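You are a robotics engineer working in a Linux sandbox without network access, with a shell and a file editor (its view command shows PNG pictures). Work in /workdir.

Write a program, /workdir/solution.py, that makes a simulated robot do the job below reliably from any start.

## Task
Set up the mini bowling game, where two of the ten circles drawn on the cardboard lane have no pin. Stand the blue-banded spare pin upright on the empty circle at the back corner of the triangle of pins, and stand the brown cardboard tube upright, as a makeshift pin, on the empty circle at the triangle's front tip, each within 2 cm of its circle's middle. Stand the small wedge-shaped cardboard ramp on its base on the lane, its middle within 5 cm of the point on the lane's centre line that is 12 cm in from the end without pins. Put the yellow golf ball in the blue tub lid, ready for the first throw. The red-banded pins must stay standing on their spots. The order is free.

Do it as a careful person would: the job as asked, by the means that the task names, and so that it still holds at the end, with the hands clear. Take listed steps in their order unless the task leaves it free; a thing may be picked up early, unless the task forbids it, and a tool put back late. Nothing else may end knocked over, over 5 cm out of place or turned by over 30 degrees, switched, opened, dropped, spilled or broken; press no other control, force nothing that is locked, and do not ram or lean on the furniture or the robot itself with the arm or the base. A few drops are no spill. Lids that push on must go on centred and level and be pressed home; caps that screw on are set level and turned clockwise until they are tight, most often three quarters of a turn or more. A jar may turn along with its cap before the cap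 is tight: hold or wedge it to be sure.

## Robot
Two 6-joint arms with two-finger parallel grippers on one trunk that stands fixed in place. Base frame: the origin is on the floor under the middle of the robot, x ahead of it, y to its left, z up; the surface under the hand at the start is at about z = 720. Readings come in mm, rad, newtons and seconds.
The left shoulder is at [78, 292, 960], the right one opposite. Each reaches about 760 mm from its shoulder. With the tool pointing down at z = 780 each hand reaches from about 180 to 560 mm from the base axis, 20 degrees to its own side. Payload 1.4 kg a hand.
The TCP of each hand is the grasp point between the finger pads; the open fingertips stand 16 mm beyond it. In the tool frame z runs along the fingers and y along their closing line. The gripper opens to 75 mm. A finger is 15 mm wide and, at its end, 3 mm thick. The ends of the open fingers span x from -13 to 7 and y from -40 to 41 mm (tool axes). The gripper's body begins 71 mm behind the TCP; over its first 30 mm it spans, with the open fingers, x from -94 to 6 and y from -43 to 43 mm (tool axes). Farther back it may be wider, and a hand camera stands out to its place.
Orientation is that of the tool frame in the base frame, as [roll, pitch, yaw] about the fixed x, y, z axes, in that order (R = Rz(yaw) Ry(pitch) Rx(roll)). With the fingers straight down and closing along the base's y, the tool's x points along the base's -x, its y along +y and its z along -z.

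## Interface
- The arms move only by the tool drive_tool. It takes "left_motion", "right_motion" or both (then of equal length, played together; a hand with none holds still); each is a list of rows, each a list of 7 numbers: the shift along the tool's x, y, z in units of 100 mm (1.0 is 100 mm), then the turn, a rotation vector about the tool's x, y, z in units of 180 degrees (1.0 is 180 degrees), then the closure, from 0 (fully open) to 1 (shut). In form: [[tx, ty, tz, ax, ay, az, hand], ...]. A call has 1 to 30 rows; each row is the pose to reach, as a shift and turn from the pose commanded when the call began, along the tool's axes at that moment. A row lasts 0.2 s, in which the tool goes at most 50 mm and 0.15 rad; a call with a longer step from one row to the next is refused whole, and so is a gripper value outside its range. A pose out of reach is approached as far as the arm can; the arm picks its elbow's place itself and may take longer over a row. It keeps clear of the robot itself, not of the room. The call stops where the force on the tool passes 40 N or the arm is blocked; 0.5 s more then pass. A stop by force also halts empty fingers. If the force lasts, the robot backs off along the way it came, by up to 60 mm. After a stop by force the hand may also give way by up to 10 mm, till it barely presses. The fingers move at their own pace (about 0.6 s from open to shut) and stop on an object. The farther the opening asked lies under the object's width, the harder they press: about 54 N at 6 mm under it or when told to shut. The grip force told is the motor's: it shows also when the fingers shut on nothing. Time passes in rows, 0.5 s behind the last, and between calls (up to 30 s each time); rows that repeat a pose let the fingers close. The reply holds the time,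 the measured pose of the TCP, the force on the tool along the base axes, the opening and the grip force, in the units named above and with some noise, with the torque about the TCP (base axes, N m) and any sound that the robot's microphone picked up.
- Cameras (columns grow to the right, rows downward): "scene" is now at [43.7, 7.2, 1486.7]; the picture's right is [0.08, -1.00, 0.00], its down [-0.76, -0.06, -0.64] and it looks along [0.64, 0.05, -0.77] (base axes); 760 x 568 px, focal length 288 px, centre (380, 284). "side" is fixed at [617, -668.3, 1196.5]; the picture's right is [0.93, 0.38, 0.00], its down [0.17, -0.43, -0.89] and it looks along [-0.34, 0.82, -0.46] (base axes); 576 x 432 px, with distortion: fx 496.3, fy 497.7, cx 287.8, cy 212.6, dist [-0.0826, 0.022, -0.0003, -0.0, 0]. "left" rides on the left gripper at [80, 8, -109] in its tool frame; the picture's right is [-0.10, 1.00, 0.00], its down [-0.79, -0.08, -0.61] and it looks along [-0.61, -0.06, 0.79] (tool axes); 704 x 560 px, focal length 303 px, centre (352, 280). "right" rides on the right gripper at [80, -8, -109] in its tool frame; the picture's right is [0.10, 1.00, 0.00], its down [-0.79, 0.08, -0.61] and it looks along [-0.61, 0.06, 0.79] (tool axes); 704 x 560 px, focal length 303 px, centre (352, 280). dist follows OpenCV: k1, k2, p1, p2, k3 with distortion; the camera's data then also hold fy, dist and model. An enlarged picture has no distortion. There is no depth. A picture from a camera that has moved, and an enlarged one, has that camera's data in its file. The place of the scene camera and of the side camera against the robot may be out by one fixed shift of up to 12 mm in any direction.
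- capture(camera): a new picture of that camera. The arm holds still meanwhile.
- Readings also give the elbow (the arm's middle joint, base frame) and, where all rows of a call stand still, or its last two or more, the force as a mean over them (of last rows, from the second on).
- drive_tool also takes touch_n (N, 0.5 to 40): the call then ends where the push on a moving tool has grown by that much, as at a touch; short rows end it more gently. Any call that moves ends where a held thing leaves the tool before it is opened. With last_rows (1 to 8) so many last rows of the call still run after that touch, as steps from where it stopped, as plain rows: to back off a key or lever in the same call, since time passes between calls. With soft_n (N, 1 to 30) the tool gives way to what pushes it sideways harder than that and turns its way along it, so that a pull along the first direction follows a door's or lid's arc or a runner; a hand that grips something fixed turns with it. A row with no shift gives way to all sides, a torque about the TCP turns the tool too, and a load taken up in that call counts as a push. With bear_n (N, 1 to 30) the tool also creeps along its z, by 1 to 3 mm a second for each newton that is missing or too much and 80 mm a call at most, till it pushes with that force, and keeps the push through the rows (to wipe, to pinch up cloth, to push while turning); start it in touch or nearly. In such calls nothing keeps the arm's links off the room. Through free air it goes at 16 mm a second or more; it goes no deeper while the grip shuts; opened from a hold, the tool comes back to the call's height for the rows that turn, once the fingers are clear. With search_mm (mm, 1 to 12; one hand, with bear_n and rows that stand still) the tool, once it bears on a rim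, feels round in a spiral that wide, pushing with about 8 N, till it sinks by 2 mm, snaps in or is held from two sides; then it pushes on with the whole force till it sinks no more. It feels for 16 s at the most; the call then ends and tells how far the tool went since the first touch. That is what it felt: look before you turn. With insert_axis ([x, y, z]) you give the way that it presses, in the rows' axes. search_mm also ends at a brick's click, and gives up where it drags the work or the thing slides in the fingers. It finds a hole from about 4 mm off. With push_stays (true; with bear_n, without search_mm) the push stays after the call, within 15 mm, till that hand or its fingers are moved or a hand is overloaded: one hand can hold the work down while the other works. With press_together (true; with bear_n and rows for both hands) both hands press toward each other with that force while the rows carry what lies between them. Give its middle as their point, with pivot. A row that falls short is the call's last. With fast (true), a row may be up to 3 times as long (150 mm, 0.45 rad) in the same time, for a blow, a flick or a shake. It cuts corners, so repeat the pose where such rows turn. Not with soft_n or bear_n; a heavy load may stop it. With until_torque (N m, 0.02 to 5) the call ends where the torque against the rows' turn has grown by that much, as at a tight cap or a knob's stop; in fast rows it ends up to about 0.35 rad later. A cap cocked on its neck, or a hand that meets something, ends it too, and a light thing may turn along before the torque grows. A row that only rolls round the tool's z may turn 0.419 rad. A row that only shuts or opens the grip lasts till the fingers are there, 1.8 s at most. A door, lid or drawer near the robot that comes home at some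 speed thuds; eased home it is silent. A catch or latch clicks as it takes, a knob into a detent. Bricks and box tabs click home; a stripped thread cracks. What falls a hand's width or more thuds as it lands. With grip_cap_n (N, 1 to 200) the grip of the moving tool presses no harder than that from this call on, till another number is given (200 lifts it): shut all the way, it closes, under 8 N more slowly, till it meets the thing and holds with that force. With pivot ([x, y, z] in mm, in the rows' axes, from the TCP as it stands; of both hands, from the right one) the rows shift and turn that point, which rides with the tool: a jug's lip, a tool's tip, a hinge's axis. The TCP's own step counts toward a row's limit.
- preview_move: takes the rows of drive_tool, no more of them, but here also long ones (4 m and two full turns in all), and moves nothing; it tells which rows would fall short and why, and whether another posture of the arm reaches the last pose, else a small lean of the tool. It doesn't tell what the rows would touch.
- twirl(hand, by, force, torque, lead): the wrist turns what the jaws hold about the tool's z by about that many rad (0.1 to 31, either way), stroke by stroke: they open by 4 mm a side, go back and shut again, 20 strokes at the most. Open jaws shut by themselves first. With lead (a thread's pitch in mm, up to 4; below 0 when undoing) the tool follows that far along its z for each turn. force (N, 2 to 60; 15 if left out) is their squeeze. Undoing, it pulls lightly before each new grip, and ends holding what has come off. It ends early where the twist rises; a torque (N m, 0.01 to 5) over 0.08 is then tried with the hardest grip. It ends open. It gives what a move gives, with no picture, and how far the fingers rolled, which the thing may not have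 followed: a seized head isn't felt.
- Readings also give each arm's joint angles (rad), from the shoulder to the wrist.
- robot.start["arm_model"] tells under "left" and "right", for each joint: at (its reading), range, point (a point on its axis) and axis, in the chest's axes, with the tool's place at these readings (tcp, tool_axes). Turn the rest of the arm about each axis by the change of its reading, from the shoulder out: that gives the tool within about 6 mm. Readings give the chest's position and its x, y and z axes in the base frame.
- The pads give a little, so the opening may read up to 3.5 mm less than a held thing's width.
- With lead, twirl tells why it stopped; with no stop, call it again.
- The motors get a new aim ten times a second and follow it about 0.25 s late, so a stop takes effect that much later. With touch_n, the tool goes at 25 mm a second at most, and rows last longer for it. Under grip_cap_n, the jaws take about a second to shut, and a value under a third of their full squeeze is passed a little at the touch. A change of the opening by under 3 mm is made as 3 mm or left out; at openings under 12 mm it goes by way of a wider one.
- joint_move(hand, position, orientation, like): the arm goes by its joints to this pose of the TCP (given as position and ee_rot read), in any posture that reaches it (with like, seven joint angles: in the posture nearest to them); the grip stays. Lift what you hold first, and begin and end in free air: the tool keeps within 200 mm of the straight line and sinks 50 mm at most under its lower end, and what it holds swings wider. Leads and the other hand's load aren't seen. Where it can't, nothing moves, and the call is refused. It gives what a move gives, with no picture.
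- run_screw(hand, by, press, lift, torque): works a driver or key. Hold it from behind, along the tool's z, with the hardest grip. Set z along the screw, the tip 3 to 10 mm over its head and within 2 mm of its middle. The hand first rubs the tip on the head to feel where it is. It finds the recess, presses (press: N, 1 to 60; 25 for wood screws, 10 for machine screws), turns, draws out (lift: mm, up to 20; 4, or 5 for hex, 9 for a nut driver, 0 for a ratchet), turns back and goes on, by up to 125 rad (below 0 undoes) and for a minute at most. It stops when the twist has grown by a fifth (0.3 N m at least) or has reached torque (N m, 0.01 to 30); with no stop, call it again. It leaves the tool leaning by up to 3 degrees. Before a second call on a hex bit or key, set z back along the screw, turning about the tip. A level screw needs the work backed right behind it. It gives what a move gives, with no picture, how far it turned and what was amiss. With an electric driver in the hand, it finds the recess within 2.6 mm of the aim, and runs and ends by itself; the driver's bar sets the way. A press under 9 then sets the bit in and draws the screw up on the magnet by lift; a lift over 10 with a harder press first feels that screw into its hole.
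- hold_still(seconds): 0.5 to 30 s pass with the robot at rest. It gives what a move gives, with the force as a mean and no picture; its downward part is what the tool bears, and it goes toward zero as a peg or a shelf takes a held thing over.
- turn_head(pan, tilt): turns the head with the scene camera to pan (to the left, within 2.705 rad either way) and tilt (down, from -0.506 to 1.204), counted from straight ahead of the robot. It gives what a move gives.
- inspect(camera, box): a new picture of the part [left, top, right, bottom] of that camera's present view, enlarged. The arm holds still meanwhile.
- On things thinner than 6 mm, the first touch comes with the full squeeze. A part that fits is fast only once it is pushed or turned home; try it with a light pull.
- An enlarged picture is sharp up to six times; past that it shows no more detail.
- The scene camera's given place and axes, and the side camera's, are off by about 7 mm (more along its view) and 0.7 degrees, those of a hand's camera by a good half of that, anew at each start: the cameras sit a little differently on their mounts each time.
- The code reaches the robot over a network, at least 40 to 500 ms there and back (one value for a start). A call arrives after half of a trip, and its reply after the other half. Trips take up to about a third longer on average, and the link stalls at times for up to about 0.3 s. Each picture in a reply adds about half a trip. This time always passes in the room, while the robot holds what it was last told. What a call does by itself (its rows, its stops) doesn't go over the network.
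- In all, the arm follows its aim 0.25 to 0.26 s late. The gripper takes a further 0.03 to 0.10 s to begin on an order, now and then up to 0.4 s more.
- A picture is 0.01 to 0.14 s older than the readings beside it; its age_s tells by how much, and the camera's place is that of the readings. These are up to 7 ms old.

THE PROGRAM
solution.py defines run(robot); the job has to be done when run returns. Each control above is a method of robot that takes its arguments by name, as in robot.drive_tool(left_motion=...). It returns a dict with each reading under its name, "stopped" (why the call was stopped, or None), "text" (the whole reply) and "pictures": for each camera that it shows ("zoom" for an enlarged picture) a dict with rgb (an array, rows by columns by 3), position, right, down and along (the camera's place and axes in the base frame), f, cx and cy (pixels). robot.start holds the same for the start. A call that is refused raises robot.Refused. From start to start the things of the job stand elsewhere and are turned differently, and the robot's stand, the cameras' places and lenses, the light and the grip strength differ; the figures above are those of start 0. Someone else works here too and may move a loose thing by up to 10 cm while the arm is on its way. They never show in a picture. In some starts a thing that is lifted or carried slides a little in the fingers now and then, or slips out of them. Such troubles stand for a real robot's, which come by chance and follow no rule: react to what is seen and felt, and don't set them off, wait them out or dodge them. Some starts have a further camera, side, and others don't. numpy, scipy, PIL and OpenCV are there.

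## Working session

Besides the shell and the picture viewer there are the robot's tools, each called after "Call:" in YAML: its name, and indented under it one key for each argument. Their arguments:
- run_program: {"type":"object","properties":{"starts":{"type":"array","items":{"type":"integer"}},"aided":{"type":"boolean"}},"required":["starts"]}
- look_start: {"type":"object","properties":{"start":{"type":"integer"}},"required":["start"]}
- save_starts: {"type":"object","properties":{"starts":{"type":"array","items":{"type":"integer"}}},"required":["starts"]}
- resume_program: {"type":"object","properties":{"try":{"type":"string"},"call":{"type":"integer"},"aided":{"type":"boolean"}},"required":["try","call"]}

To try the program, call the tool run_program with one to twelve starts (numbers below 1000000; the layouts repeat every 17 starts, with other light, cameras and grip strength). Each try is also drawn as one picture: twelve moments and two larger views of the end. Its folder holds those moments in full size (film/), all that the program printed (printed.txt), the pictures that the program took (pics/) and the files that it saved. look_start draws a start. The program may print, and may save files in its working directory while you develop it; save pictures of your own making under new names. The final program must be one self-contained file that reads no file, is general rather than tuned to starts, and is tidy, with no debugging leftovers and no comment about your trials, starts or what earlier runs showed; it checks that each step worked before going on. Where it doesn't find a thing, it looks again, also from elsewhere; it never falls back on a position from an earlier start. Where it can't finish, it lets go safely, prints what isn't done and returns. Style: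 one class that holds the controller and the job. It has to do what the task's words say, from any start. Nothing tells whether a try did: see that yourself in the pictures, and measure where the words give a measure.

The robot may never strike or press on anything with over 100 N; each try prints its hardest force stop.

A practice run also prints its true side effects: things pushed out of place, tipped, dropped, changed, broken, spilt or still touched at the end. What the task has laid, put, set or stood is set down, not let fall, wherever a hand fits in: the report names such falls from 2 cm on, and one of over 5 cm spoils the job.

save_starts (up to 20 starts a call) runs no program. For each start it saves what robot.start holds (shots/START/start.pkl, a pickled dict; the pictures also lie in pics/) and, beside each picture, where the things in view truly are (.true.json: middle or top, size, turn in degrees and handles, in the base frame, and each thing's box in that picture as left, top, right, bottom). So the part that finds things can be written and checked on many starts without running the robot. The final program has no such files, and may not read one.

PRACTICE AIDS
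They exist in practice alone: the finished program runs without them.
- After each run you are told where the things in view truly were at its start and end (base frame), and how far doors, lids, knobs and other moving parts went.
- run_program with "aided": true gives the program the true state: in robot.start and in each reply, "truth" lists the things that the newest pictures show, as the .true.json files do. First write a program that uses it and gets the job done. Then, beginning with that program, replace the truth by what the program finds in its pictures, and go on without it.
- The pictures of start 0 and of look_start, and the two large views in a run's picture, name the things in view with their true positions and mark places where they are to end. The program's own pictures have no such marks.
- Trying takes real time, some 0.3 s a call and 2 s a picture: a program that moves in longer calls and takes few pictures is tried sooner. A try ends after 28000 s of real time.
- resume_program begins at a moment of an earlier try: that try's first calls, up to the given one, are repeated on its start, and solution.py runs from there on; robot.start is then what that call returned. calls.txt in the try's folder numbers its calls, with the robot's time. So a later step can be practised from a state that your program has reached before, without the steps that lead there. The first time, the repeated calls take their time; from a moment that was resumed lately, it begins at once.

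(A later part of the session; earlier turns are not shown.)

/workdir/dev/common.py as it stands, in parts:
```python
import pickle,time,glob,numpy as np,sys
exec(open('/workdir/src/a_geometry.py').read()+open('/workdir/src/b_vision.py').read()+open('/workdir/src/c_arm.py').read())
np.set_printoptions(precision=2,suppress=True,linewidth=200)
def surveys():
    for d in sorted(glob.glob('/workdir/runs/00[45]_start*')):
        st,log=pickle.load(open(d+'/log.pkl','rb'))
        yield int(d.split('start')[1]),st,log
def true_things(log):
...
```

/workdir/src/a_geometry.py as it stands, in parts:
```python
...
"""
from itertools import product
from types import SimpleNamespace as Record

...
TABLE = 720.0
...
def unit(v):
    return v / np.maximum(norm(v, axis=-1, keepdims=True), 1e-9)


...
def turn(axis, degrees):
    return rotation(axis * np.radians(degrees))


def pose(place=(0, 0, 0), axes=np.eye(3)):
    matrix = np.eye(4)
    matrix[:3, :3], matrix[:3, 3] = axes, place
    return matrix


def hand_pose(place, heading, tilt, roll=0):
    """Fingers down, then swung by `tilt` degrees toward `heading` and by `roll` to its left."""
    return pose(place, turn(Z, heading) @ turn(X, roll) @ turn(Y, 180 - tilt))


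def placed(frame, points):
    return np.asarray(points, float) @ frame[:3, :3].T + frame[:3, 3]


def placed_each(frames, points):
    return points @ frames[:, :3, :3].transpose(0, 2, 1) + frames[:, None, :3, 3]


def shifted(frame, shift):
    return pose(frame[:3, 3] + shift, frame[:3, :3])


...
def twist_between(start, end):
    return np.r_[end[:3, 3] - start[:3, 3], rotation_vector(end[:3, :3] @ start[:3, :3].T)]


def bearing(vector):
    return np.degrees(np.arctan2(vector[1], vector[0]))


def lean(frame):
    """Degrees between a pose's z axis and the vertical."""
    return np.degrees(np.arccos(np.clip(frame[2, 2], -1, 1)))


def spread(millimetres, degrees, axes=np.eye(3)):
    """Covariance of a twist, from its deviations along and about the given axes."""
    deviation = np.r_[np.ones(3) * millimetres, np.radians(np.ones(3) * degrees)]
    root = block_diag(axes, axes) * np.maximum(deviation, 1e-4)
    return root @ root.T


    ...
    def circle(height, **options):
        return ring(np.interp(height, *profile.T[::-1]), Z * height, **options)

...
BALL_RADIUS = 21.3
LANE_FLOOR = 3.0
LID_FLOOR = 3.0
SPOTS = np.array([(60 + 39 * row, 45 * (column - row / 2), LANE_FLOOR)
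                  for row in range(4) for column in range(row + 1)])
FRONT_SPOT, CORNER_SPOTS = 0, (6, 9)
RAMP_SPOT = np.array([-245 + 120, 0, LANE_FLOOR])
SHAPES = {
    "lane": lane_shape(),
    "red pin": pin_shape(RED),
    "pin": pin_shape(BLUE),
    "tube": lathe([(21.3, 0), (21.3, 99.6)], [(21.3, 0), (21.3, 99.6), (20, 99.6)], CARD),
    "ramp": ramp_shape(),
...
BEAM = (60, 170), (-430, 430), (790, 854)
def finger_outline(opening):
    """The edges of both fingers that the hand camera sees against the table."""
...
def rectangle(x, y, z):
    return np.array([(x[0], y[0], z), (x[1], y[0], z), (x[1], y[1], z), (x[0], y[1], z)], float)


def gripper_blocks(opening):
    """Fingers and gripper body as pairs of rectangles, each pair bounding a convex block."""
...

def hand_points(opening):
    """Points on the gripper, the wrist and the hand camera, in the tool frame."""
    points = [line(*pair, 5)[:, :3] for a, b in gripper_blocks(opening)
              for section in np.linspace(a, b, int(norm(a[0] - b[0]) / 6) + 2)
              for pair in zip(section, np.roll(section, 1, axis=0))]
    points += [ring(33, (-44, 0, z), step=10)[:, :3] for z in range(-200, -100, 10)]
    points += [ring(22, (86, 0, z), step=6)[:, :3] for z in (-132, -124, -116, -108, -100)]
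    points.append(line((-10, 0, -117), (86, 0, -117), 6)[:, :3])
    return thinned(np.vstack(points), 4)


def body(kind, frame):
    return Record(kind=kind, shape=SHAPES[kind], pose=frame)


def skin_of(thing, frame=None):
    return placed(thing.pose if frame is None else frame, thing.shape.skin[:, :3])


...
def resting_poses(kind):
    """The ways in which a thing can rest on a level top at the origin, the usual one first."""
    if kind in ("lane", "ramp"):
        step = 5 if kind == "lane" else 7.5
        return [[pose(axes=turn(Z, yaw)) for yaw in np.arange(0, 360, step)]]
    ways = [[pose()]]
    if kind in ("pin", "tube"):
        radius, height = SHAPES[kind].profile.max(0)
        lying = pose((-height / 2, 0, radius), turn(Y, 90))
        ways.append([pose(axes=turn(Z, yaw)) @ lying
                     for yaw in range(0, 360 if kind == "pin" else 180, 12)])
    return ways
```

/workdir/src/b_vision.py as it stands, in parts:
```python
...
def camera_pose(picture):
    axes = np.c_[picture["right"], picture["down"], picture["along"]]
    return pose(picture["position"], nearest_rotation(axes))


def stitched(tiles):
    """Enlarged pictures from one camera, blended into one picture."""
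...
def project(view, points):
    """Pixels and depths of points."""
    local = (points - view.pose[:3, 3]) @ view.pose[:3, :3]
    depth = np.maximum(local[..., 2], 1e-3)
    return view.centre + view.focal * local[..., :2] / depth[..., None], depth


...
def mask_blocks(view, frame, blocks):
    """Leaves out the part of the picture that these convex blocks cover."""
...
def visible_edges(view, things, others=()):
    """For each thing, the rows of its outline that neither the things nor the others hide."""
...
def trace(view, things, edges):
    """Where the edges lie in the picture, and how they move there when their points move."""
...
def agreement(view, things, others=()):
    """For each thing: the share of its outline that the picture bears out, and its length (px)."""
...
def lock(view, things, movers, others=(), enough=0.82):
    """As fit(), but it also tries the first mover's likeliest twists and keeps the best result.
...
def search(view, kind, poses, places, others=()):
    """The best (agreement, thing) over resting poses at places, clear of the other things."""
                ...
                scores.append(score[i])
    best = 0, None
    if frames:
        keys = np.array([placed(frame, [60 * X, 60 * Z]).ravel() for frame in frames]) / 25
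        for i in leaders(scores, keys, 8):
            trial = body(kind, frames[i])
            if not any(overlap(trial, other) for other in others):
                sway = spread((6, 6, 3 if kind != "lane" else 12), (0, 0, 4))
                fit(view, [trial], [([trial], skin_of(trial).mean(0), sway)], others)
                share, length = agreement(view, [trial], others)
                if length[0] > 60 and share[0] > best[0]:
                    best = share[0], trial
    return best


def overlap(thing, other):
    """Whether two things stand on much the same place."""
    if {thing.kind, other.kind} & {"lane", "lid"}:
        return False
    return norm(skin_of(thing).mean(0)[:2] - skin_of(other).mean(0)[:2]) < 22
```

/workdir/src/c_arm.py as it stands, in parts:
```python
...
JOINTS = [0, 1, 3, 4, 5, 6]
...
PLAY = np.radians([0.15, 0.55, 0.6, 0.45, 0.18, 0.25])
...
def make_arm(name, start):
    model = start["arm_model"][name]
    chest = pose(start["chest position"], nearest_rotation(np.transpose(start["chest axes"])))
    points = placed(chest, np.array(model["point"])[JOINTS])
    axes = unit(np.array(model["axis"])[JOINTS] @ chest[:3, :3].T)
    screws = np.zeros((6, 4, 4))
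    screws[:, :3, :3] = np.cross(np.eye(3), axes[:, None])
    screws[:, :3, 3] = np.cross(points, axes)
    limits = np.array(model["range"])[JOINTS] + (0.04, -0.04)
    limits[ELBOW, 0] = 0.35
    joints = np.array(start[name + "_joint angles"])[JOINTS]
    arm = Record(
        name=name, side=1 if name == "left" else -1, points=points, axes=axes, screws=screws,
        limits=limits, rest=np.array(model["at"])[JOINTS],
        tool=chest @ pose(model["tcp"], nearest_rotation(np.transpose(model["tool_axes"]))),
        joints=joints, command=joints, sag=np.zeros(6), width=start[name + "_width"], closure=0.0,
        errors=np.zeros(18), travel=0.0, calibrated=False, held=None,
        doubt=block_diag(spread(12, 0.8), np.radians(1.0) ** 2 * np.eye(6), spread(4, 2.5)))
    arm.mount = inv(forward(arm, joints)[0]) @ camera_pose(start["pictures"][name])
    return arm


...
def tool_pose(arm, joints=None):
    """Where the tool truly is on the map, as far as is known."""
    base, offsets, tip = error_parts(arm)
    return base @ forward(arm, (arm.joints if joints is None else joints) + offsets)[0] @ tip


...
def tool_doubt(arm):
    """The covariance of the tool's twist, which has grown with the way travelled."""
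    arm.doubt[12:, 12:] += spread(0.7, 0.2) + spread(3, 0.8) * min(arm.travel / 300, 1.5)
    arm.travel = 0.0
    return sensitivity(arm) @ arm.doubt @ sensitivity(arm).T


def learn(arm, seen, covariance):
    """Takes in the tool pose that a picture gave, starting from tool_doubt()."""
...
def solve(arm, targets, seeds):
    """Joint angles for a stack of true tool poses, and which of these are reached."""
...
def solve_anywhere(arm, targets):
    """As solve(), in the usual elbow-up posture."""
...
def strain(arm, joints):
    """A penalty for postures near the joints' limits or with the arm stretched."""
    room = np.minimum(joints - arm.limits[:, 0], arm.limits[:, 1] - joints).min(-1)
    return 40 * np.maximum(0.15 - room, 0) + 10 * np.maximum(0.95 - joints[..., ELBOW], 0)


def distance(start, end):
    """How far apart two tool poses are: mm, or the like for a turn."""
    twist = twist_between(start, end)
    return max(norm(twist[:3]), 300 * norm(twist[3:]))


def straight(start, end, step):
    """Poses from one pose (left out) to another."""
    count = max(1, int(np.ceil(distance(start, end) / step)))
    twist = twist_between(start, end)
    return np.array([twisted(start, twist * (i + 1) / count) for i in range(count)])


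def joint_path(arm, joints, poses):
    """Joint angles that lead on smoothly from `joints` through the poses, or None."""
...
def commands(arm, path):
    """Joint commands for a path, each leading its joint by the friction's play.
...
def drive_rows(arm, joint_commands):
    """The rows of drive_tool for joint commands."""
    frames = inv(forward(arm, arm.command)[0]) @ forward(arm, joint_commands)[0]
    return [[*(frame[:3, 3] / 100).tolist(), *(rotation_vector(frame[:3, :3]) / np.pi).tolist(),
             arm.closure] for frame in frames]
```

View /workdir/dev/t.png

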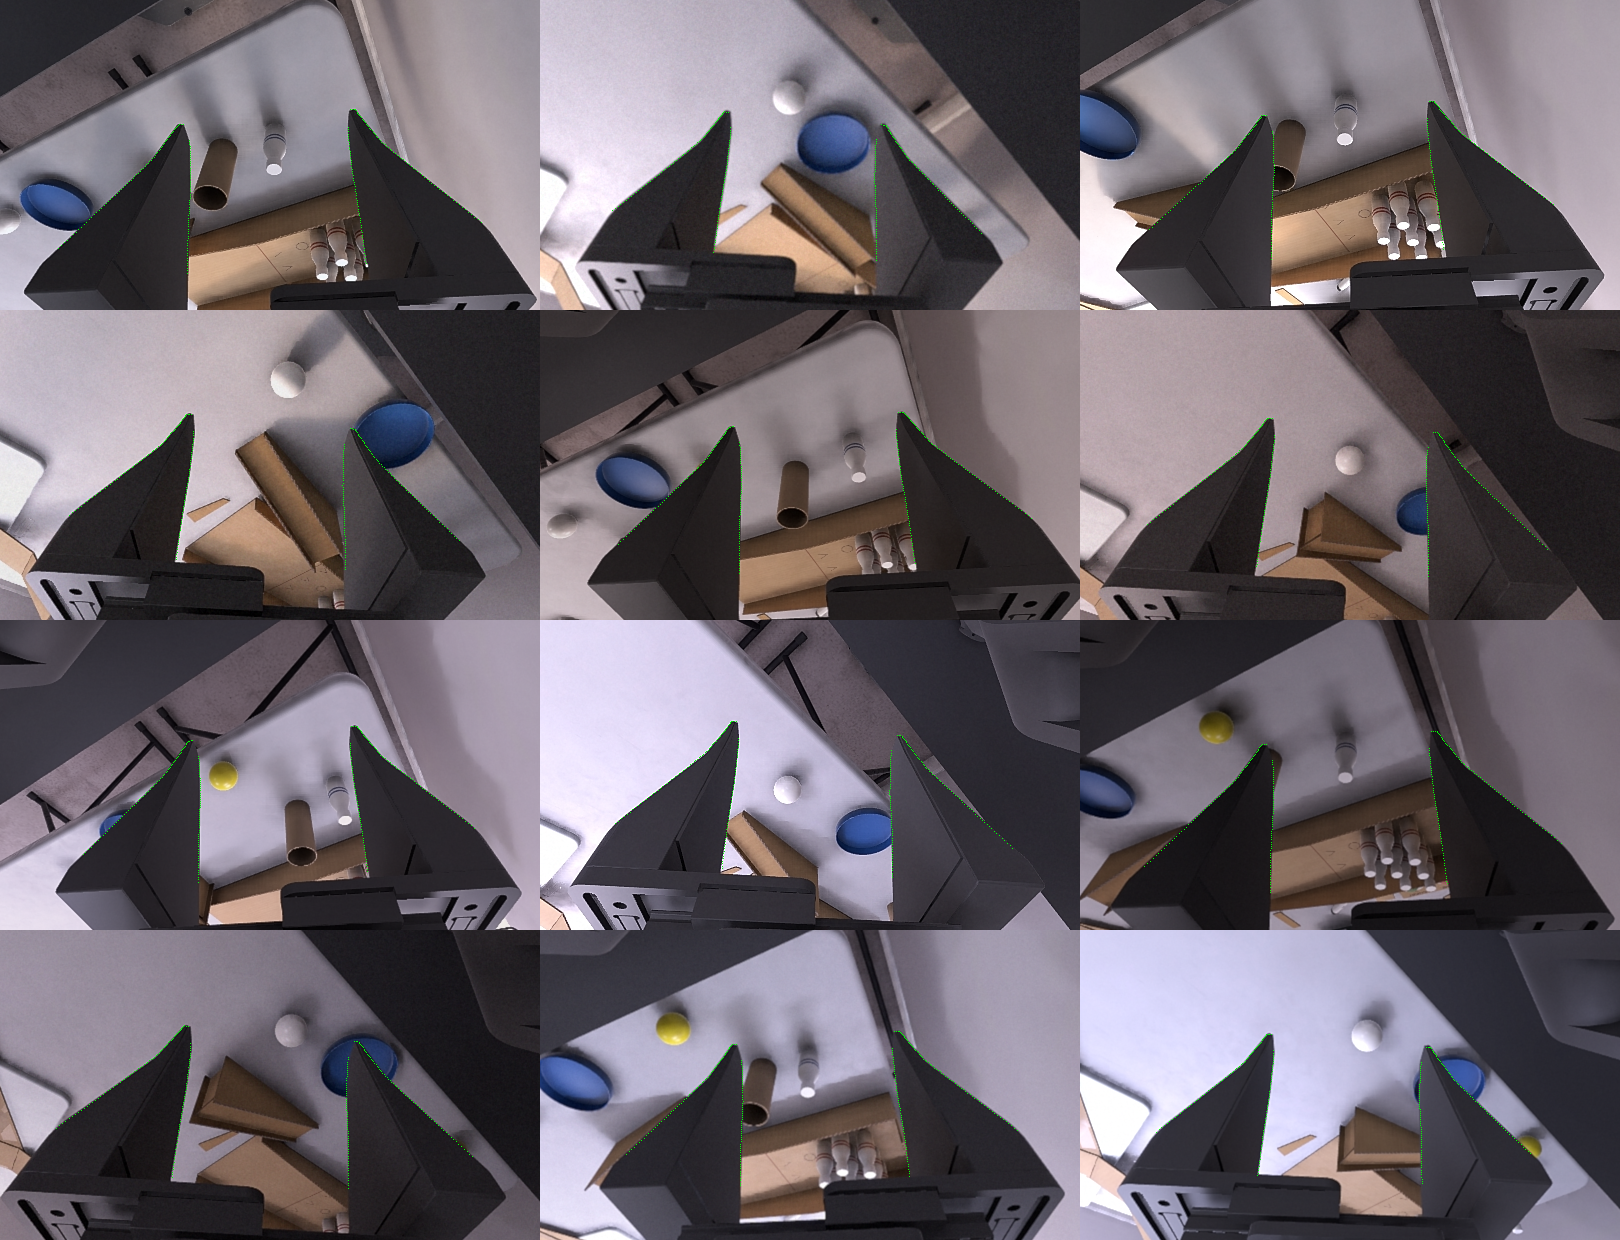

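```bash
cd /workdir; cat > src/d_plan.py <<'E'
# ---------------------------------------------------------------- planning

# Where each thing is gripped (in its own frame), how wide it is there, and how hard (N).
HOLDS = {
    "ramp": Record(point=(-72, 0, 66), width=57, force=12),
    "tube": Record(point=(0, 0, 82), width=42.6, force=7),
    "pin": Record(point=(0, 0, 78), width=18.6, force=18),
    "ball": Record(point=(0, 0, BALL_RADIUS), width=42.6, force=18),
}
TILTS = (-35, -22, 0, 15, 25, 32, 38, 44)
ABOVE_ALL = TABLE + 140
ROOM_BEHIND_LANE = 110
LEAST_GAP = 5


def make_room(lane, things):
    points = np.vstack([skin_of(thing) for thing in things])
    return Record(tree=cKDTree(points[points[:, 2] > TABLE + 8]), lane=lane.pose)


def clearance(room, frames, points):
    """For each pose, the least gap (up to 30) between the points that it carries and the room."""
    moved = placed_each(frames, points)
    low, high = np.transpose(BEAM)
    gaps = np.minimum(norm(moved - np.clip(moved, low, high), axis=2) * 0.6,
                      245 + ROOM_BEHIND_LANE - (moved - room.lane[:3, 3]) @ room.lane[:3, 0])
    near = moved[..., 2] < ABOVE_ALL
    gaps[near] = np.minimum(gaps[near], room.tree.query(moved[near], distance_upper_bound=30)[0])
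    return np.minimum(gaps.min(1), 30)


def lowest(frames, points):
    return placed_each(frames, points)[..., 2].min(1)


def hand_clearance(room, frames, opening):
    points = hand_points(round(opening))
    return np.minimum(clearance(room, frames, points), 3 * (lowest(frames, points) - TABLE - 2))


def opening_for(kind):
    return min(HOLDS[kind].width + 22, 75)


def above(frame, opening):
    """The pose straight over this one in which the whole hand is higher than the things."""
    return shifted(frame, Z * max(ABOVE_ALL - lowest(frame[None], hand_points(round(opening)))[0], 0))


def grasps(thing):
    """Yields (pose of the thing, tool poses that would hold it alike)."""
    lying = lean(thing.pose) > 45
    frames = [thing.pose]
    if lying and thing.kind == "tube":
        frames.append(thing.pose @ pose(Z * thing.shape.profile[-1, 1], turn(Y, 180)))
    pad = pose((1, 0, -8) if lying else (3, 0, -3))
    for frame, tilt in product(frames, TILTS):
        if lying or thing.kind == "ramp":
            heading = bearing(frame[:, 2 if lying else 0])
            groups = [[heading], [heading + 180]]
        else:
            groups = [range(0, 360, 10)]
        point = placed(frame, HOLDS[thing.kind].point)
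        for headings in groups:
            yield frame, np.array([hand_pose(point, heading, tilt) @ pad for heading in headings])


def rated(arm, room, frames, opening, load=None):
    """A merit for each tool pose (minus infinity if unusable), and its joint angles."""
    joints, reached = solve_anywhere(arm, frames)
    gaps = np.zeros(len(frames))
    if reached.any():
        gaps[reached] = hand_clearance(room, frames[reached], opening)
        if load is not None:
            gaps[reached] = np.minimum(gaps[reached], clearance(room, frames[reached], load) + 4)
    merit = (np.minimum(gaps, 14) + 0.25 * np.minimum(gaps, 24) - strain(arm, joints)
             - 1.5 * np.abs(joints[:, 4] - np.pi / 2) - 0.7 * np.abs(joints[:, 5]))
    return np.where(gaps > LEAST_GAP, merit, -np.inf), joints


def goal(support, place, approach=(0, 0, 0), penalty=0.0):
    """A place on a support, in its frame; the thing comes down `approach` beside it."""
    return Record(support=support, place=np.array(place), approach=np.array(approach),
                  penalty=penalty)


def release_pose(release, grip):
    """The tool pose that stands a thing, held with this grip, on its goal."""
    support = release.goal.support.pose
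    return pose(placed(support, release.goal.place), release.axes) @ inv(grip)


def releases(arm, room, kind, grip, goals, leans=(0,)):
    """The best few ways to stand a thing, held with this grip, on one of the goals."""
    options = []
    for target, yaw, slant in product(goals, range(0, 360, 10), leans):
        axes = turn(Z, bearing(target.support.pose[:, 0]) + yaw) @ turn(grip[1, :3], slant)
        askew = min(yaw % 180, -yaw % 180) if kind == "ramp" else 0
        options.append(Record(goal=target, axes=axes,
                              merit=-target.penalty - abs(slant) - 0.1 * askew))
    frames = np.array([release_pose(option, grip) for option in options])
    load = placed(grip, SHAPES[kind].skin[:, :3])
    merits = rated(arm, room, frames, HOLDS[kind].width + 16, load)[0]
    for option, merit in zip(options, merits):
        option.merit += merit
    return sorted((o for o in options if o.merit > -np.inf), key=lambda o: -o.merit)[:4]


def carry_route(arm, room, kind, grip, joints, release):
    """The lowest clear way from a posture to over the goal, as its two corners, or None."""
    start, end = tool_pose(arm, joints), release_pose(release, grip)
    beside = shifted(end, release.goal.support.pose[:3, :3] @ release.goal.approach)
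    load = placed(grip, SHAPES[kind].skin[:, :3])

    def gaps(frames):
        return np.minimum(hand_clearance(room, frames, HOLDS[kind].width),
                          clearance(room, frames, load))

    wanted = min(18, gaps(np.array([shifted(start, 15 * Z), shifted(beside, 15 * Z)])).min() - 1)
    for height in range(20, 150, 8):
        corners = [shifted(frame, Z * max(TABLE + height - lowest(frame[None], load)[0], 0))
                   for frame in (start, beside)]
        across = straight(*corners, 8)
        if lowest(across, load).min() > TABLE + 15 and gaps(across).min() > wanted:
            frames = np.vstack([straight(start, corners[0], 15), across,
                                straight(corners[1], end, 15)])
            if gaps(frames).min() > min(LEAST_GAP, wanted) and joint_path(arm, joints, frames) is not None:
                return corners
            break
    return None


def plans(arms, room, thing, goals):
    """Yields ways to move a thing to one of the goals, the best first."""
    opening, options = opening_for(thing.kind), []
    own = make_room(Record(pose=room.lane), [thing])
    housing = hand_points(75)[hand_points(75)[:, 2] < -55]
    for arm, (frame, tools) in product(arms, grasps(thing)):
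        merits, joints = rated(arm, room, tools, opening)
        merits[clearance(own, tools, housing) < LEAST_GAP] = -np.inf
        best = [i for i in np.argsort(-merits)[:4] if merits[i] > -np.inf]
        if best:
            grip = inv(tools[best[0]]) @ frame
            for i, release in product(best, releases(arm, room, thing.kind, grip, goals)):
                options.append(Record(arm=arm, frame=frame, grasp=tools[i], joints=joints[i],
                                      grip=grip, release=release, merit=merits[i] + release.merit))
    for plan in sorted(options, key=lambda option: -option.merit)[:60]:
        shaft = straight(plan.grasp, above(plan.grasp, opening), 12)
        plan.shaft = joint_path(plan.arm, plan.joints, shaft)
        if plan.shaft is not None and hand_clearance(room, shaft, opening).min() > LEAST_GAP:
            plan.route = carry_route(plan.arm, room, thing.kind, plan.grip, plan.joints, plan.release)
            if plan.route is not None:
                yield plan


E
cat > src/e_job.py <<'E'
# ---------------------------------------------------------------- the job

STEPS = {
    "ramp": "standing the ramp on the head of the lane",
    "tube": "standing the tube on the front circle",
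    "pin": "standing the spare pin on the corner circle",
    "ball": "putting the yellow ball in the lid",
}
LOOSE = ("ramp", "tube", "lid", "ball", "pin", "white ball")
FOUND = 0.6
ATTEMPTS = 5


class BowlingSetup:
    """Maps the table, moves one thing, and maps it again, until all is in place.

    A step that goes wrong raises RuntimeError; the hand then lets go safely and withdraws.
    """

    def __init__(self, robot):
        self.robot = robot
        self.arms = [make_arm(name, robot.start) for name in ("left", "right")]
        self.lane = self.corner = None
        self.red_pins, self.fallen_pins = [], 0
        self.things = {}
        self.alarms = set()

    def run(self):
        attempts = dict.fromkeys(STEPS, 0)
        undone = list(STEPS)
        try:
            while True:
                self.survey()
                undone = [kind for kind in STEPS if not self.in_place(kind)]
                left = [kind for kind in undone if attempts[kind] < ATTEMPTS]
                if not left:
                    break
                kind = min(left, key=lambda k: attempts[k] // 3)
                attempts[kind] += 1
                self.attempt(kind)
        except (RuntimeError, self.robot.Refused) as trouble:
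            print(f"Giving up: {trouble}")
        for kind in undone:
            print(f"Not done: {STEPS[kind]}.")
        if self.fallen_pins:
            print(f"Not done: {self.fallen_pins} red-banded pin(s) are not seen on their spots.")
        elif not undone:
            print("The bowling game is set up.")

    def attempt(self, kind):
        try:
            plan = self.choose_plan(kind)
            self.pick(plan, self.things[kind])
            self.place(plan.arm, [self.goals(kind), self.free_places()])
        except (RuntimeError, self.robot.Refused) as trouble:
            print(f"While {STEPS[kind]}: {trouble}")
            for arm in self.arms:
                self.let_go(arm)

    # ---- what is wanted

    def goals(self, kind):
        """The tube and the pin stand a little off centre, away from the red pins."""
        if kind == "tube":
            return [goal(self.lane, SPOTS[FRONT_SPOT] - 7 * X, approach=-20 * X)]
        if kind == "pin":
            outward = np.sign(SPOTS[self.corner, 1]) * Y
            return [goal(self.lane, SPOTS[self.corner] + 4 * X + 2 * outward, approach=10 * X)]
        if kind == "ramp":
            return [goal(self.lane, RAMP_SPOT + side * Y, penalty=abs(side) / 4)
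                    for side in (0, -14, 14, -28, 28)]
        return [goal(self.things["lid"], (x, y, LID_FLOOR), penalty=np.hypot(x, y) / 4)
                for x, y in ((0, 0), (15, 0), (-15, 0), (0, 15), (0, -15))]

    def free_places(self):
        """Places on the table between the lane and the robot."""
        toward_robot = -np.sign(self.lane.pose[0, 1])
        return [goal(self.lane, (along, toward_robot * out, 0), penalty=out / 100)
                for along, out in product((-160, -80, 0, 80, 160), (180, 260))]

    def in_place(self, kind):
        thing = self.things.get(kind)
        support = self.things.get("lid") if kind == "ball" else self.lane
        if thing is None or support is None:
            return False
        spot, reach = {"ramp": (RAMP_SPOT, 42), "tube": (SPOTS[FRONT_SPOT], 17),
                       "pin": (SPOTS[self.corner], 17), "ball": (LID_FLOOR * Z, 36)}[kind]
        miss = placed(inv(support.pose), thing.pose[:3, 3]) - spot
        return norm(miss[:2]) < reach and abs(miss[2]) < 8 and lean(thing.pose) < 8

    # ---- mapping the table

    def others(self, thing=None):
        return [t for t in (self.lane, *self.red_pins, *self.things.values()) if t is not thing]

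    def survey(self):
        """Brings the map up to date, with the hands out of the head camera's way."""
        for arm in self.arms:
            self.park(arm)
        missing = list(LOOSE)
        for pan, margin in ((0.05, 0), (0.35, 120), (-0.3, 120)):
            view = self.head_view(pan, margin)
            if self.find_lane(view):
                missing = self.find_all(view, missing)
                if set(missing) <= {"white ball"}:
                    return
        if self.lane is None:
            raise RuntimeError("the lane is not seen")
        for arm in self.arms:
            for lookout in self.lookouts(arm):
                if set(missing) <= {"white ball"}:
                    break
                self.travel(arm, lookout)
                view = self.look(arm)
                missing = missing if view is None else self.find_all(view, missing)
            self.park(arm)

    def head_view(self, pan, margin):
        """The table as one sharp picture, pieced together from enlarged ones."""
        self.read(self.robot.turn_head(pan=pan, tilt=1.05))
        picture = self.robot.capture(camera="scene")["pictures"]["scene"]
        whole = make_view(picture, camera_pose(picture))
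        area = (160, 790 + margin), (-330 - margin, 450 + margin)
        pixels = project(whole, np.vstack([rectangle(*area, TABLE + z) for z in (0, 100)]))[0]
        size = np.array(whole.free.shape[::-1])
        low, high = np.maximum(pixels.min(0), 0), np.minimum(pixels.max(0), size)
        tile = size * whole.focal / 1200
        corners = [np.linspace(a, b - t, int(np.ceil(max(b - a - t, 0) / (0.9 * t))) + 1)
                   for a, b, t in zip(low, high, tile)]
        boxes = [[int(v) for v in (*corner, *(corner + tile))] for corner in product(*corners)]
        picture = stitched([self.robot.inspect(camera="scene", box=box)["pictures"]["zoom"]
                            for box in boxes])
        view = make_view(picture, camera_pose(picture))
        mask_blocks(view, np.eye(4), [[rectangle(*BEAM[:2], z) for z in BEAM[2]]])
        return view

    def find_lane(self, view):
        """Sets the head camera right by the lane, which the first time fixes the map."""
        lane = self.lane or search(view, "lane", resting_poses("lane")[0], table_places(12))[1]
        if lane is None:
            return False
        lane.pose[2, 3] = TABLE
        pins = {i: body("red pin", lane.pose @ pose(SPOTS[i])) for i in range(1, len(SPOTS))}
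        marks = [lane] + [pin for i, pin in pins.items() if i not in CORNER_SPOTS]
        centre = lane.pose[:3, 3]
        movers = [([view], centre, spread(8, 0.7))]
        if self.lane is None:
            movers = [([view], centre, spread((1, 1, 14), (1, 1, 0.1))),
                      ([lane, *pins.values()], centre, spread((12, 12, 0), (0, 0, 2)))]
        if lock(view, marks, movers, self.things.values())[0] < FOUND:
            return False
        if self.lane is None:
            self.corner = min(CORNER_SPOTS, key=lambda i: agreement(view, [pins[i]], marks)[0][0])
            self.lane, self.red_pins = lane, [pin for i, pin in pins.items() if i != self.corner]
        self.fallen_pins = int((agreement(view, self.red_pins, [lane])[0] < 0.5).sum())
        return True

    def find_all(self, view, kinds):
        """Looks for things, first where they were; returns the kinds that are not found."""
        lost = [kind for kind in kinds if not self.follow_up(view, kind)]
        for kind in lost:
            self.things.pop(kind, None)
        return [kind for kind in lost if not self.find_anew(view, kind)]

    def follow_up(self, view, kind):
        if kind not in self.things:
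            return False
        thing = body(kind, self.things[kind].pose)
        doubt = spread((8, 8, 2), (0, 0, 0) if "ball" in kind or kind == "lid" else (1, 1, 4))
        if lock(view, [thing], [([thing], centre_of(thing), doubt)],
                self.others(self.things[kind]))[0] < FOUND + 0.05:
            return False
        self.things[kind].pose = thing.pose
        return True

    def find_anew(self, view, kind):
        places = table_places(6)
        inside = np.abs(placed(inv(self.lane.pose), places)[:, :2])
        regions = (places[(inside > (255, 115)).any(1)],
                   places[(inside < (240, 95)).all(1)] + LANE_FLOOR * Z)
        best = FOUND, None
        for poses, region in product(resting_poses(kind), regions):
            if best[0] < 0.8:
                best = max(best, search(view, kind, poses, region, self.others()), key=lambda r: r[0])
        if best[1] is not None:
            self.things[kind] = best[1]
        return best[1] is not None

    # ---- seeing from the hand

    def lookouts(self, arm):
        """Poses from which the hand camera overlooks the table."""
        return [hand_pose((x, arm.side * y, TABLE + 230), arm.side * heading, tilt)
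                for x, y, heading, tilt in ((380, 120, -25, 5), (290, 220, -10, -20),
                                            (480, 180, -10, 20), (290, 20, -40, -20))]

    def hand_view(self, arm):
        picture = self.robot.capture(camera=arm.name)["pictures"][arm.name]
        view = make_view(picture, arm.mount)
        if not arm.calibrated:
            fingers = Record(shape=finger_outline(arm.width), pose=np.eye(4))
            movers = [([view], arm.mount[:3, 3], spread(5, 0.5))]
            if lock(view, [fingers], movers, enough=0.92)[0] > 0.8:
                arm.mount, arm.calibrated = view.pose, True
            view.pose = arm.mount
        mask_blocks(view, np.eye(4), gripper_blocks(arm.width))
        view.pose = tool_pose(arm) @ arm.mount
        return view

    def look(self, arm, target=None):
        """Learns from a picture where the hand, its load and the target truly are.

        Returns the view, or None if the picture does not match the map.
        """
        view, tool, riders = self.hand_view(arm), tool_pose(arm), []
        if arm.held:
            self.measure_grip(arm, view)
            riders = [arm.held]
        movers = [([view, *riders], tool[:3, 3], tool_doubt(arm))]
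        if target:
            before = target.pose
            yaw = 1.5 if target.kind == "ramp" or lean(before) > 45 else 0
            movers.append(([target], centre_of(target), spread((3, 3, 0.5), (0, 0, yaw))))
        share, covariance = lock(view, self.others(arm.held), movers, riders, enough=0.75)
        if share < FOUND or not arm.calibrated:
            if target:
                target.pose = before
            return None
        learn(arm, view.pose @ inv(arm.mount), covariance)
        return view

    def measure_grip(self, arm, view):
        """Finds how the load sits in the fingers now; it may have slid or swung."""
        held, tool = arm.held, tool_pose(arm)
        for slide, swing in ((3, 4), (10, 15)):
            held.pose = tool @ held.grip
            doubt = spread((slide, 1, slide), np.array([0.7, swing, 0.7]) * (held.kind != "ball"),
                           tool[:3, :3])
            if lock(view, [held], [([held], tool[:3, 3], doubt)])[0] > FOUND:
                held.grip = inv(tool) @ held.pose
                return
        held.pose = tool @ held.grip

    def watch(self, arm, target):
        """Looks, and makes sure that the target and the things around are where the map has them."""
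        view = self.look(arm, target)
        if view is None:
            raise RuntimeError("the hand camera's picture does not match the map")
        for kind, thing in self.things.items():
            if thing is not arm.held:
                (share,), (length,) = agreement(view, [thing], self.others(thing))
                if thing is target and length > 60 and share < 0.5:
                    raise RuntimeError(f"the {kind} is no longer where it was")
                if length > 200 and share < 0.3 and kind not in self.alarms and not arm.held:
                    self.alarms.add(kind)
                    raise RuntimeError(f"the {kind} seems to have moved")

    # ---- moving things

    def choose_plan(self, kind):
        """A way to the thing's goal or, failing that, to where it can be gripped anew."""
        if kind not in self.things or (kind == "ball" and "lid" not in self.things):
            raise RuntimeError("a thing that is needed is not seen")
        room = make_room(self.lane, self.others(self.things[kind]))
        for goals in (self.goals(kind), self.free_places()):
            for plan in plans(self.arms, room, self.things[kind], goals):
                stations = [plan.grasp, *plan.route, release_pose(plan.release, plan.grip)]
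                if self.robot_allows(plan.arm, plan.shaft[-1], stations):
                    return plan
        raise RuntimeError("no clear way to move it is found")

    def robot_allows(self, arm, joints, stations):
        """Whether the robot's own check finds these poses within reach and clear of itself."""
        rows = drive_rows(arm, np.vstack([joints, solve(arm, stations, joints)[0]]))
        reply = self.robot.preview_move(**{arm.name + "_motion": rows})
        return not reply.get(arm.name + " hand would fall short")

    def calibrate(self, arm):
        """Has a hand look over the table once before it first goes near anything."""
        for lookout in self.lookouts(arm):
            if not arm.located:
                self.travel(arm, lookout)
                arm.located = self.look(arm) is not None
        if not arm.located:
            raise RuntimeError("the hand camera does not recognise the table")

    def pick(self, plan, thing):
        arm, hold = plan.arm, HOLDS[thing.kind]
        thing.pose = plan.frame
        grip = inv(plan.grasp) @ thing.pose
        self.calibrate(arm)
        self.set_opening(arm, opening_for(thing.kind))
        hover = above(plan.grasp, arm.width)
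        self.travel(arm, hover)
        self.watch(arm, thing)
        for height in (55, 20, 0):
            if height < hover[2, 3] - plan.grasp[2, 3] - 10:
                self.move(arm, shifted(thing.pose @ inv(grip), height * Z), 10, settle=3)
                self.watch(arm, thing)
        if distance(tool_pose(arm), thing.pose @ inv(grip)) > 2.5:
            self.move(arm, thing.pose @ inv(grip), 5, settle=2)
        self.set_opening(arm, 0, grip_cap_n=hold.force)
        if abs(arm.width - hold.width + 2) > 7:
            raise RuntimeError(f"the fingers closed to {arm.width:.0f} mm")
        thing.grip = inv(tool_pose(arm)) @ thing.pose
        thing.grip[1, 3] -= placed(thing.grip, hold.point)[1]
        arm.held = thing
        self.move(arm, shifted(tool_pose(arm), 15 * Z), 6)
        self.look(arm)

    def place(self, arm, goal_lists):
        """Carries the load to a goal from the first list that offers one, and sets it down."""
        thing = arm.held
        release, route = self.choose_route(arm, goal_lists)
        support = release.goal.support
        for corner in route:
            self.move(arm, corner, 14)
        clearing = lowest(tool_pose(arm)[None] @ thing.grip, thing.shape.skin[:, :3])[0] - TABLE
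        approach = support.pose[:3, :3] @ release.goal.approach
        stages = [approach + Z * height for height in (65, 35, 12) if height < clearing - 5]
        for offset in (*stages, 6 * Z, -1.5 * Z):
            self.watch(arm, None if support is self.lane else support)
            self.move(arm, shifted(release_pose(release, thing.grip), offset), 7, settle=3)
        for _ in range(3):
            self.watch(arm, None)
            miss = placed(support.pose, release.goal.place) - thing.pose[:3, 3]
            if miss[2] > -2:
                break
            self.move(arm, shifted(tool_pose(arm), miss - 1.5 * Z), 4)
        self.release(arm)

    def choose_route(self, arm, goal_lists):
        thing = arm.held
        room = make_room(self.lane, self.others(thing))
        for goals in goal_lists:
            for release in releases(arm, room, thing.kind, thing.grip, goals, (0, -5, 5)):
                route = carry_route(arm, room, thing.kind, thing.grip, arm.joints, release)
                if route and self.robot_allows(arm, arm.joints,
                                               [*route, release_pose(release, thing.grip)]):
                    return release, route
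        raise RuntimeError("no clear way to carry it is found")

    def release(self, arm):
        if arm.held:
            arm.held.pose, arm.held = tool_pose(arm) @ arm.held.grip, None
        self.set_opening(arm, min(arm.width + 18, 75))

    def let_go(self, arm):
        """Sets a load down on the table, or else straight below, and opens the fingers."""
        if arm.held:
            try:
                self.place(arm, [self.free_places()])
            except (RuntimeError, self.robot.Refused) as trouble:
                print(f"While setting it aside: {trouble}")
        if arm.held:
            tool = tool_pose(arm)
            drop = lowest(tool[None] @ arm.held.grip, arm.held.shape.skin[:, :3])[0] - TABLE
            try:
                self.move(arm, shifted(tool, -drop * Z), 5, touch_n=8)
            except (RuntimeError, self.robot.Refused) as trouble:
                print(f"While lowering it: {trouble}")
        if arm.closure == 1:
            self.release(arm)

    # ---- moving the arms

    def park(self, arm):
        home = hand_pose((190, arm.side * 350, TABLE + 270), 10 - 30 * arm.side, 0)
        if distance(tool_pose(arm), home) > 50:
            self.travel(arm, home)
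        if arm.closure > 0:
            self.set_opening(arm, 75)

    def travel(self, arm, target):
        """Takes the empty hand up over everything, and then to the target."""
        self.rise(arm)
        joints, reached = solve_anywhere(arm, [target])
        if not reached[0]:
            raise RuntimeError("a pose is out of reach")
        path = np.linspace(arm.joints, joints[0], int(np.abs(joints[0] - arm.joints).max() / 0.06) + 2)
        frames = tool_pose(arm, path)
        sag = np.maximum(ABOVE_ALL + 40 * np.sin(np.linspace(0, np.pi, len(path)))
                         - lowest(frames, hand_points(75)), 0)
        sag[-1] = 0
        self.follow(arm, solve(arm, [shifted(f, s * Z) for f, s in zip(frames, sag)], path)[0][1:])

    def rise(self, arm):
        """Draws the hand straight up, and toward the shoulder where its reach calls for that."""
        start = tool_pose(arm)
        top = above(start, 75)
        if distance(start, top) > 10:
            free = shifted(start, Z * min(40, distance(start, top)))
            inward = unit((arm.points[0] - start[:3, 3]) * (1, 1, 0))
            for back in (0, 25, 50, 100):
                frames = np.vstack([straight(start, free, 8),
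                                    straight(free, shifted(top, back * inward), 15)])
                path = joint_path(arm, arm.joints, frames)
                if path is not None:
                    return self.follow(arm, path)

    def move(self, arm, target, step, settle=0, **options):
        """Goes straight to a true tool pose, by `step` mm a row, and corrects what is left."""
        path = joint_path(arm, arm.joints, straight(tool_pose(arm), target, step))
        if path is None:
            raise RuntimeError("a pose is out of reach")
        self.follow(arm, path, **options)
        for _ in range(settle):
            if distance(tool_pose(arm), target) > 2:
                self.follow(arm, path[-1:])

    def follow(self, arm, path, **options):
        start = tool_pose(arm)
        rows, way = commands(arm, path)
        for first in range(0, len(rows), 30):
            self.drive(arm, rows[first:first + 30], **options)
        arm.travel += distance(start, tool_pose(arm))
        if distance(tool_pose(arm), tool_pose(arm, path[-1])) > 25:
            arm.command = arm.joints
            raise RuntimeError("the arm fell short")
        arm.sag = np.where(way != 0, arm.command - arm.joints - way * PLAY, arm.sag)

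    def set_opening(self, arm, opening, **options):
        arm.closure = float(1 - opening / 75)
        self.drive(arm, np.tile(arm.command, (3 if opening else 8, 1)), **options)

    def drive(self, arm, joint_commands, **options):
        rows = drive_rows(arm, joint_commands)
        reply = self.robot.drive_tool(**{arm.name + "_motion": rows}, **options)
        self.read(reply)
        arm.command = arm.joints if reply["stopped"] else joint_commands[-1]
        if arm.held and arm.width < HOLDS[arm.held.kind].width - 10:
            arm.held = None
            raise RuntimeError("it slipped out of the fingers")
        if reply["stopped"]:
            raise RuntimeError(f"the arm was stopped ({reply['stopped']})")

    def read(self, reply):
        for arm in self.arms:
            arm.joints = np.array(reply[arm.name + "_joint angles"])[JOINTS]
            arm.width = reply[arm.name + "_width"]


def run(robot):
    BowlingSetup(robot).run()
E
python - <<'E'
s=open('/workdir/src/a_geometry.py').read()
s=s.replace("from itertools import product\n","from functools import lru_cache\nfrom itertools import product\n")
s=s.replace("def hand_points(opening):","@lru_cache(maxsize=None)\ndef hand_points(opening):")
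s=s.replace('''def skin_of(thing, frame=None):
    return placed(thing.pose if frame is None else frame, thing.shape.skin[:, :3])
''','''def skin_of(thing):
    return placed(thing.pose, thing.shape.skin[:, :3])


def centre_of(thing):
    return skin_of(thing).mean(0)
''')
s+='''def table_places(step):
    return np.array(list(product(range(150, 860, step), range(-450, 520, step), [TABLE])))


'''
s=s.replace("    return ways\ndef table_places","    return ways\n\n\ndef table_places").replace("    return ways\n\ndef table_places","    return ways\n\n\ndef table_places")
open('/workdir/src/a_geometry.py','w').write(s)
s=open('/workdir/src/b_vision.py').read()
s=s.replace("skin_of(trial).mean(0)","centre_of(trial)").replace("norm(skin_of(thing).mean(0)[:2] - skin_of(other).mean(0)[:2])","norm((centre_of(thing) - centre_of(other))[:2])")
open('/workdir/src/b_vision.py','w').write(s)
s=open('/workdir/src/c_arm.py').read()
s=s.replace("calibrated=False, held=None","calibrated=False, located=False, held=None")
open('/workdir/src/c_arm.py','w').write(s)
E
cat > dev/tail.py <<'E'


# ======== development only
import pickle as _pk, time as _time
np.set_printoptions(precision=1, suppress=True, linewidth=200)
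_T = open('trace.txt', 'w'); _LOG = []; _N = [0]
def _p(*a): print(*a, file=_T, flush=True)
def _wrap(name, after):
    old = getattr(BowlingSetup, name)
    def new(self, *a, **k):
        t = _time.time()
        try: r = old(self, *a, **k)
        except Exception as e:
            _p('!!', name, repr(e)); raise
        after(self, r, _time.time() - t, *a, **k); return r
    setattr(BowlingSetup, name, new)
def _over(view, things, name):
    im = np.ascontiguousarray(view.rgb[..., ::-1]).astype(np.uint8)
    tr = trace(view, things, visible_edges(view, things))
    for p in tr.pixels: cv2.circle(im, (int(p[0]), int(p[1])), 0, (0, 255, 0), 1)
    _N[0] += 1; cv2.imwrite('o%03d_%s.jpg' % (_N[0], name), im)
_mv = make_view
def make_view(picture, frame):
    global _V
    _V = _mv(picture, frame); _V.rgb = picture['rgb']; _V.picture = picture; return _V
_look = BowlingSetup.look
def look(self, arm, target=None):
    t = _time.time(); before = tool_pose(arm); g = arm.held and arm.held.grip; tp = target and target.pose
    state = dict(arm={k: v for k, v in vars(arm).items() if k != 'held'}, held=arm.held and arm.held.kind, grip=g, target=target and target.kind,
                 things=[(x.kind, x.pose) for x in self.others()])
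    r = _look(self, arm, target); things = self.others(); _over(_V, things, arm.name)
    state['picture'] = {k: v for k, v in _V.picture.items() if k != 'rgb'}; state['n'] = _N[0]; _LOG.append(('look', state))
    sh, ln = agreement(_V, things); tw = twist_between(before, tool_pose(arm))
    k = np.array([x is not arm.held for x in things])
    s = 'look %d %s %s share %.2f at %s corr %s %s' % (_N[0], arm.name, 'ok' if r else 'FAIL', sh[k] @ ln[k] / max(ln[k].sum(), 1), tool_pose(arm)[:3, 3], tw[:3], np.degrees(tw[3:]))
    s += ' ' + ' '.join('%s:%.2f/%d' % (x.kind, a, b) for x, a, b in zip(things, sh, ln) if b > 30 and x.kind != 'red pin')
    if arm.held:
        d = twist_between(g, arm.held.grip); s += ' | held %s lean %.1f dgrip %s %s' % (arm.held.pose[:3, 3], lean(arm.held.pose), placed(arm.held.grip, HOLDS[arm.held.kind].point) - placed(g, HOLDS[arm.held.kind].point), np.degrees(d[3:]))
    if target: s += ' | dtarget %s' % twist_between(tp, target.pose)[:3]
    _p(s, '%.1fs' % (_time.time() - t)); return r
BowlingSetup.look = look
def _a(self, r, t, view, kinds):
    _over(view, self.others(), 'survey'); sh, ln = agreement(view, self.others())
    _p('find_all %d missing %s red %.2f fallen %d' % (_N[0], r, sh[1:9].min(), self.fallen_pins), ' '.join('%s %s y%.0f l%.0f %.2f;' % (x.kind, x.pose[:3, 3], bearing(x.pose[:, 0]), lean(x.pose), a) for x, a in zip(self.others(), sh) if x.kind != 'red pin'), '%.0fs' % t)
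_wrap('find_all', _a)
_wrap('find_lane', lambda self, r, t, view: r or _p('LANE NOT FOUND'))
def _ht(f): return 'h%.0f t%.0f' % (bearing(np.cross(f[:3, 1], Z)), np.degrees(np.arctan2(f[:3, 2] @ np.cross(f[:3, 1], Z), -f[2, 2])))
_wrap('choose_plan', lambda self, r, t, kind: _p('PLAN', kind, r.arm.name, r.grasp[:3, 3], _ht(r.grasp), '->', r.release.goal.place, _ht(release_pose(r.release, r.grip)), 'merit %.1f' % r.merit, 'z', r.route[1][2, 3].round(), '%.0fs' % t))
_wrap('choose_route', lambda self, r, t, arm, g: _p('ROUTE', r[0].goal.place, _ht(r[1][1]), 'merit %.1f' % r[0].merit, r[1][1][:3, 3], '%.0fs' % t))
_wrap('set_opening', lambda self, r, t, arm, o, **k: _p('opening', arm.name, o, '->', arm.width))
_follow = BowlingSetup.follow
def follow(self, arm, path, **k):
    q0, c0, sag = arm.joints, arm.command, arm.sag
    try: _follow(self, arm, path, **k)
    finally:
        tw = twist_between(tool_pose(arm, path[-1]), tool_pose(arm))
        _LOG.append(('follow', dict(arm=arm.name, q0=q0, c0=c0, sag=sag, path=path, q=arm.joints, c=arm.command)))
        _p('  follow', arm.name, len(path), tool_pose(arm)[:3, 3], 'miss', tw[:3], np.degrees(tw[3:]), 'F', np.array(_R[arm.name + '_force']), 'w', arm.width, 't', _R['clock'])
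BowlingSetup.follow = follow
def _rd(self, r, t, reply):
    global _R; _R = reply
    if reply.get('stopped'): _p('STOPPED', reply['stopped'])
    for k in reply:
        if 'sound' in k or 'hear' in k: _p('SOUND', reply[k])
_wrap('read', _rd)
_wrap('robot_allows', lambda self, r, t, *a: r or _p('preview refused'))
def run(robot):
    t = _time.time()
    try: BowlingSetup(robot).run()
    finally:
        _pk.dump(_LOG, open('log.pkl', 'wb')); _p('real time', _time.time() - t)
E
cat > build.sh <<'E'
#!/bin/bash
cd /workdir
cat src/a_geometry.py src/b_vision.py src/c_arm.py src/d_plan.py src/e_job.py > solution.py
[ "$1" = final ] || cat dev/tail.py >> solution.py
python -m py_compile solution.py && wc -l solution.py
E
chmod +x build.sh; ./build.sh
cd dev; python - <<'E'
s=open('common.py').read()
import re
s=re.sub(r"exec\(.*\)\n","exec(''.join(open(f).read() for f in sorted(glob.glob('/workdir/src/*.py'))))\n",s,1)
s+='''
def ht(f): return 'h%.0f t%.0f' % (bearing(np.cross(f[:3, 1], Z)), np.degrees(np.arctan2(f[:3, 2] @ np.cross(f[:3, 1], Z), -f[2, 2])))
def fake_job(st,T):
    job=BowlingSetup(Record(start=st))
    job.lane=body('lane',pose([*T['lane'][0][:2],720],turn(Z,90))); job.corner=9
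    job.red_pins=[body('red pin',job.lane.pose@pose(SPOTS[i])) for i in range(1,9)]
    for k in ('ramp','tube','pin','ball','lid'):
        job.things[k]=body(k,pose([*T[k][0][:2],720],turn(Z,T[k][1] if k=='ramp' else 0)))
    job.robot_allows=lambda *a:True
    return job
'''
open('common.py','w').write(s)
E
cat > t6.py <<'E'
from common import *
sel=[int(a) for a in sys.argv[1:]]
for s,st,log in surveys():
    if sel and s not in sel: continue
    job=fake_job(st,true_things(log)); print('layout',s,job.lane.pose[:2,3])
    for kind in STEPS:
        t=time.time()
        try: r=job.choose_plan(kind)
        except RuntimeError as e: print('  ',kind,e); continue
        end=release_pose(r.release,r.grip); room=make_room(job.lane,job.others(job.things[kind]))
        print('  ',kind,r.arm.name,ht(r.grasp),'gap %.0f'%hand_clearance(room,r.grasp[None],opening_for(kind))[0],'->',r.release.goal.place,ht(end),'gap %.0f'%hand_clearance(room,end[None],HOLDS[kind].width+16)[0],'elbow %.2f'%solve_anywhere(r.arm,[end])[0][0,2],'merit %.1f lift %.0f %.0fs'%(r.merit,r.route[1][2,3]-end[2,3],time.time()-t),flush=True)
        job.things[kind].pose=end@r.grip
E
python t6.py 2 5 13 4
```

```text
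1503 solution.py
layout 2 [563. 120.]
   ramp left h-98 t25 gap 20 -> [-125.    0.    3.] h-70 t25 gap 30 elbow 1.07 merit 34.7 lift 65 14s
   tube left h-30 t25 gap 30 -> [53.  0.  3.] h-80 t25 gap 19 elbow 0.97 merit 37.2 lift 81 4s
   pin left h-10 t15 gap 27 -> [181.   69.5   3. ] h-30 t15 gap 19 elbow 1.59 merit 38.3 lift 81 4s
   ball right h140 t-22 gap 26 -> [0. 0. 3.] h50 t-22 gap 13 elbow 1.72 merit 34.6 lift 33 11s
layout 13 [663. 170.]
   ramp left h-94 t38 gap 20 -> [-125.    0.    3.] h-60 t38 gap 22 elbow 0.82 merit 31.7 lift 65 17s
   tube left h-10 t38 gap 25 -> [53.  0.  3.] h-20 t38 gap 8 elbow 1.02 merit 29.7 lift 81 3s
   pin left h0 t44 gap 30 -> [181.   69.5   3. ] h-0 t44 gap 19 elbow 1.73 merit 38.3 lift 81 3s
   ball left h-20 t0 gap 22 -> [0. 0. 3.] h-50 t0 gap 21 elbow 1.23 merit 38.7 lift 33 12s
layout 4 [613. 120.]
   ramp right h81 t38 gap 30 -> [-125.    0.    3.] h70 t38 gap 30 elbow 1.00 merit 35.1 lift 73 22s
   tube left h-50 t32 gap 26 -> [53.  0.  3.] h-20 t32 gap 8 elbow 1.18 merit 29.0 lift 81 4s
   pin left h-10 t38 gap 24 -> [181.   69.5   3. ] h-10 t38 gap 20 elbow 1.88 merit 38.4 lift 81 4s
   ball left h-40 t0 gap 22 -> [0. 0. 3.] h-100 t0 gap 21 elbow 0.97 merit 38.3 lift 33 13s
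layout 5 [563. 120.]
   ramp right h82 t44 gap 30 -> [-125.    0.    3.] h90 t44 gap 30 elbow 0.94 merit 36.4 lift 73 31s
   tube left h-30 t25 gap 24 -> [53.  0.  3.] h-80 t25 gap 19 elbow 0.97 merit 37.1 lift 81 4s
   pin left h-10 t25 gap 24 -> [181.   69.5   3. ] h-30 t25 gap 21 elbow 1.80 merit 38.4 lift 81 4s
   ball left h0 t-35 gap 21 -> [0. 0. 3.] h30 t-35 gap 12 elbow 1.10 merit 31.2 lift 137 30s<stdin>:3: DeprecationWarning: 'count' is passed as positional argument
```

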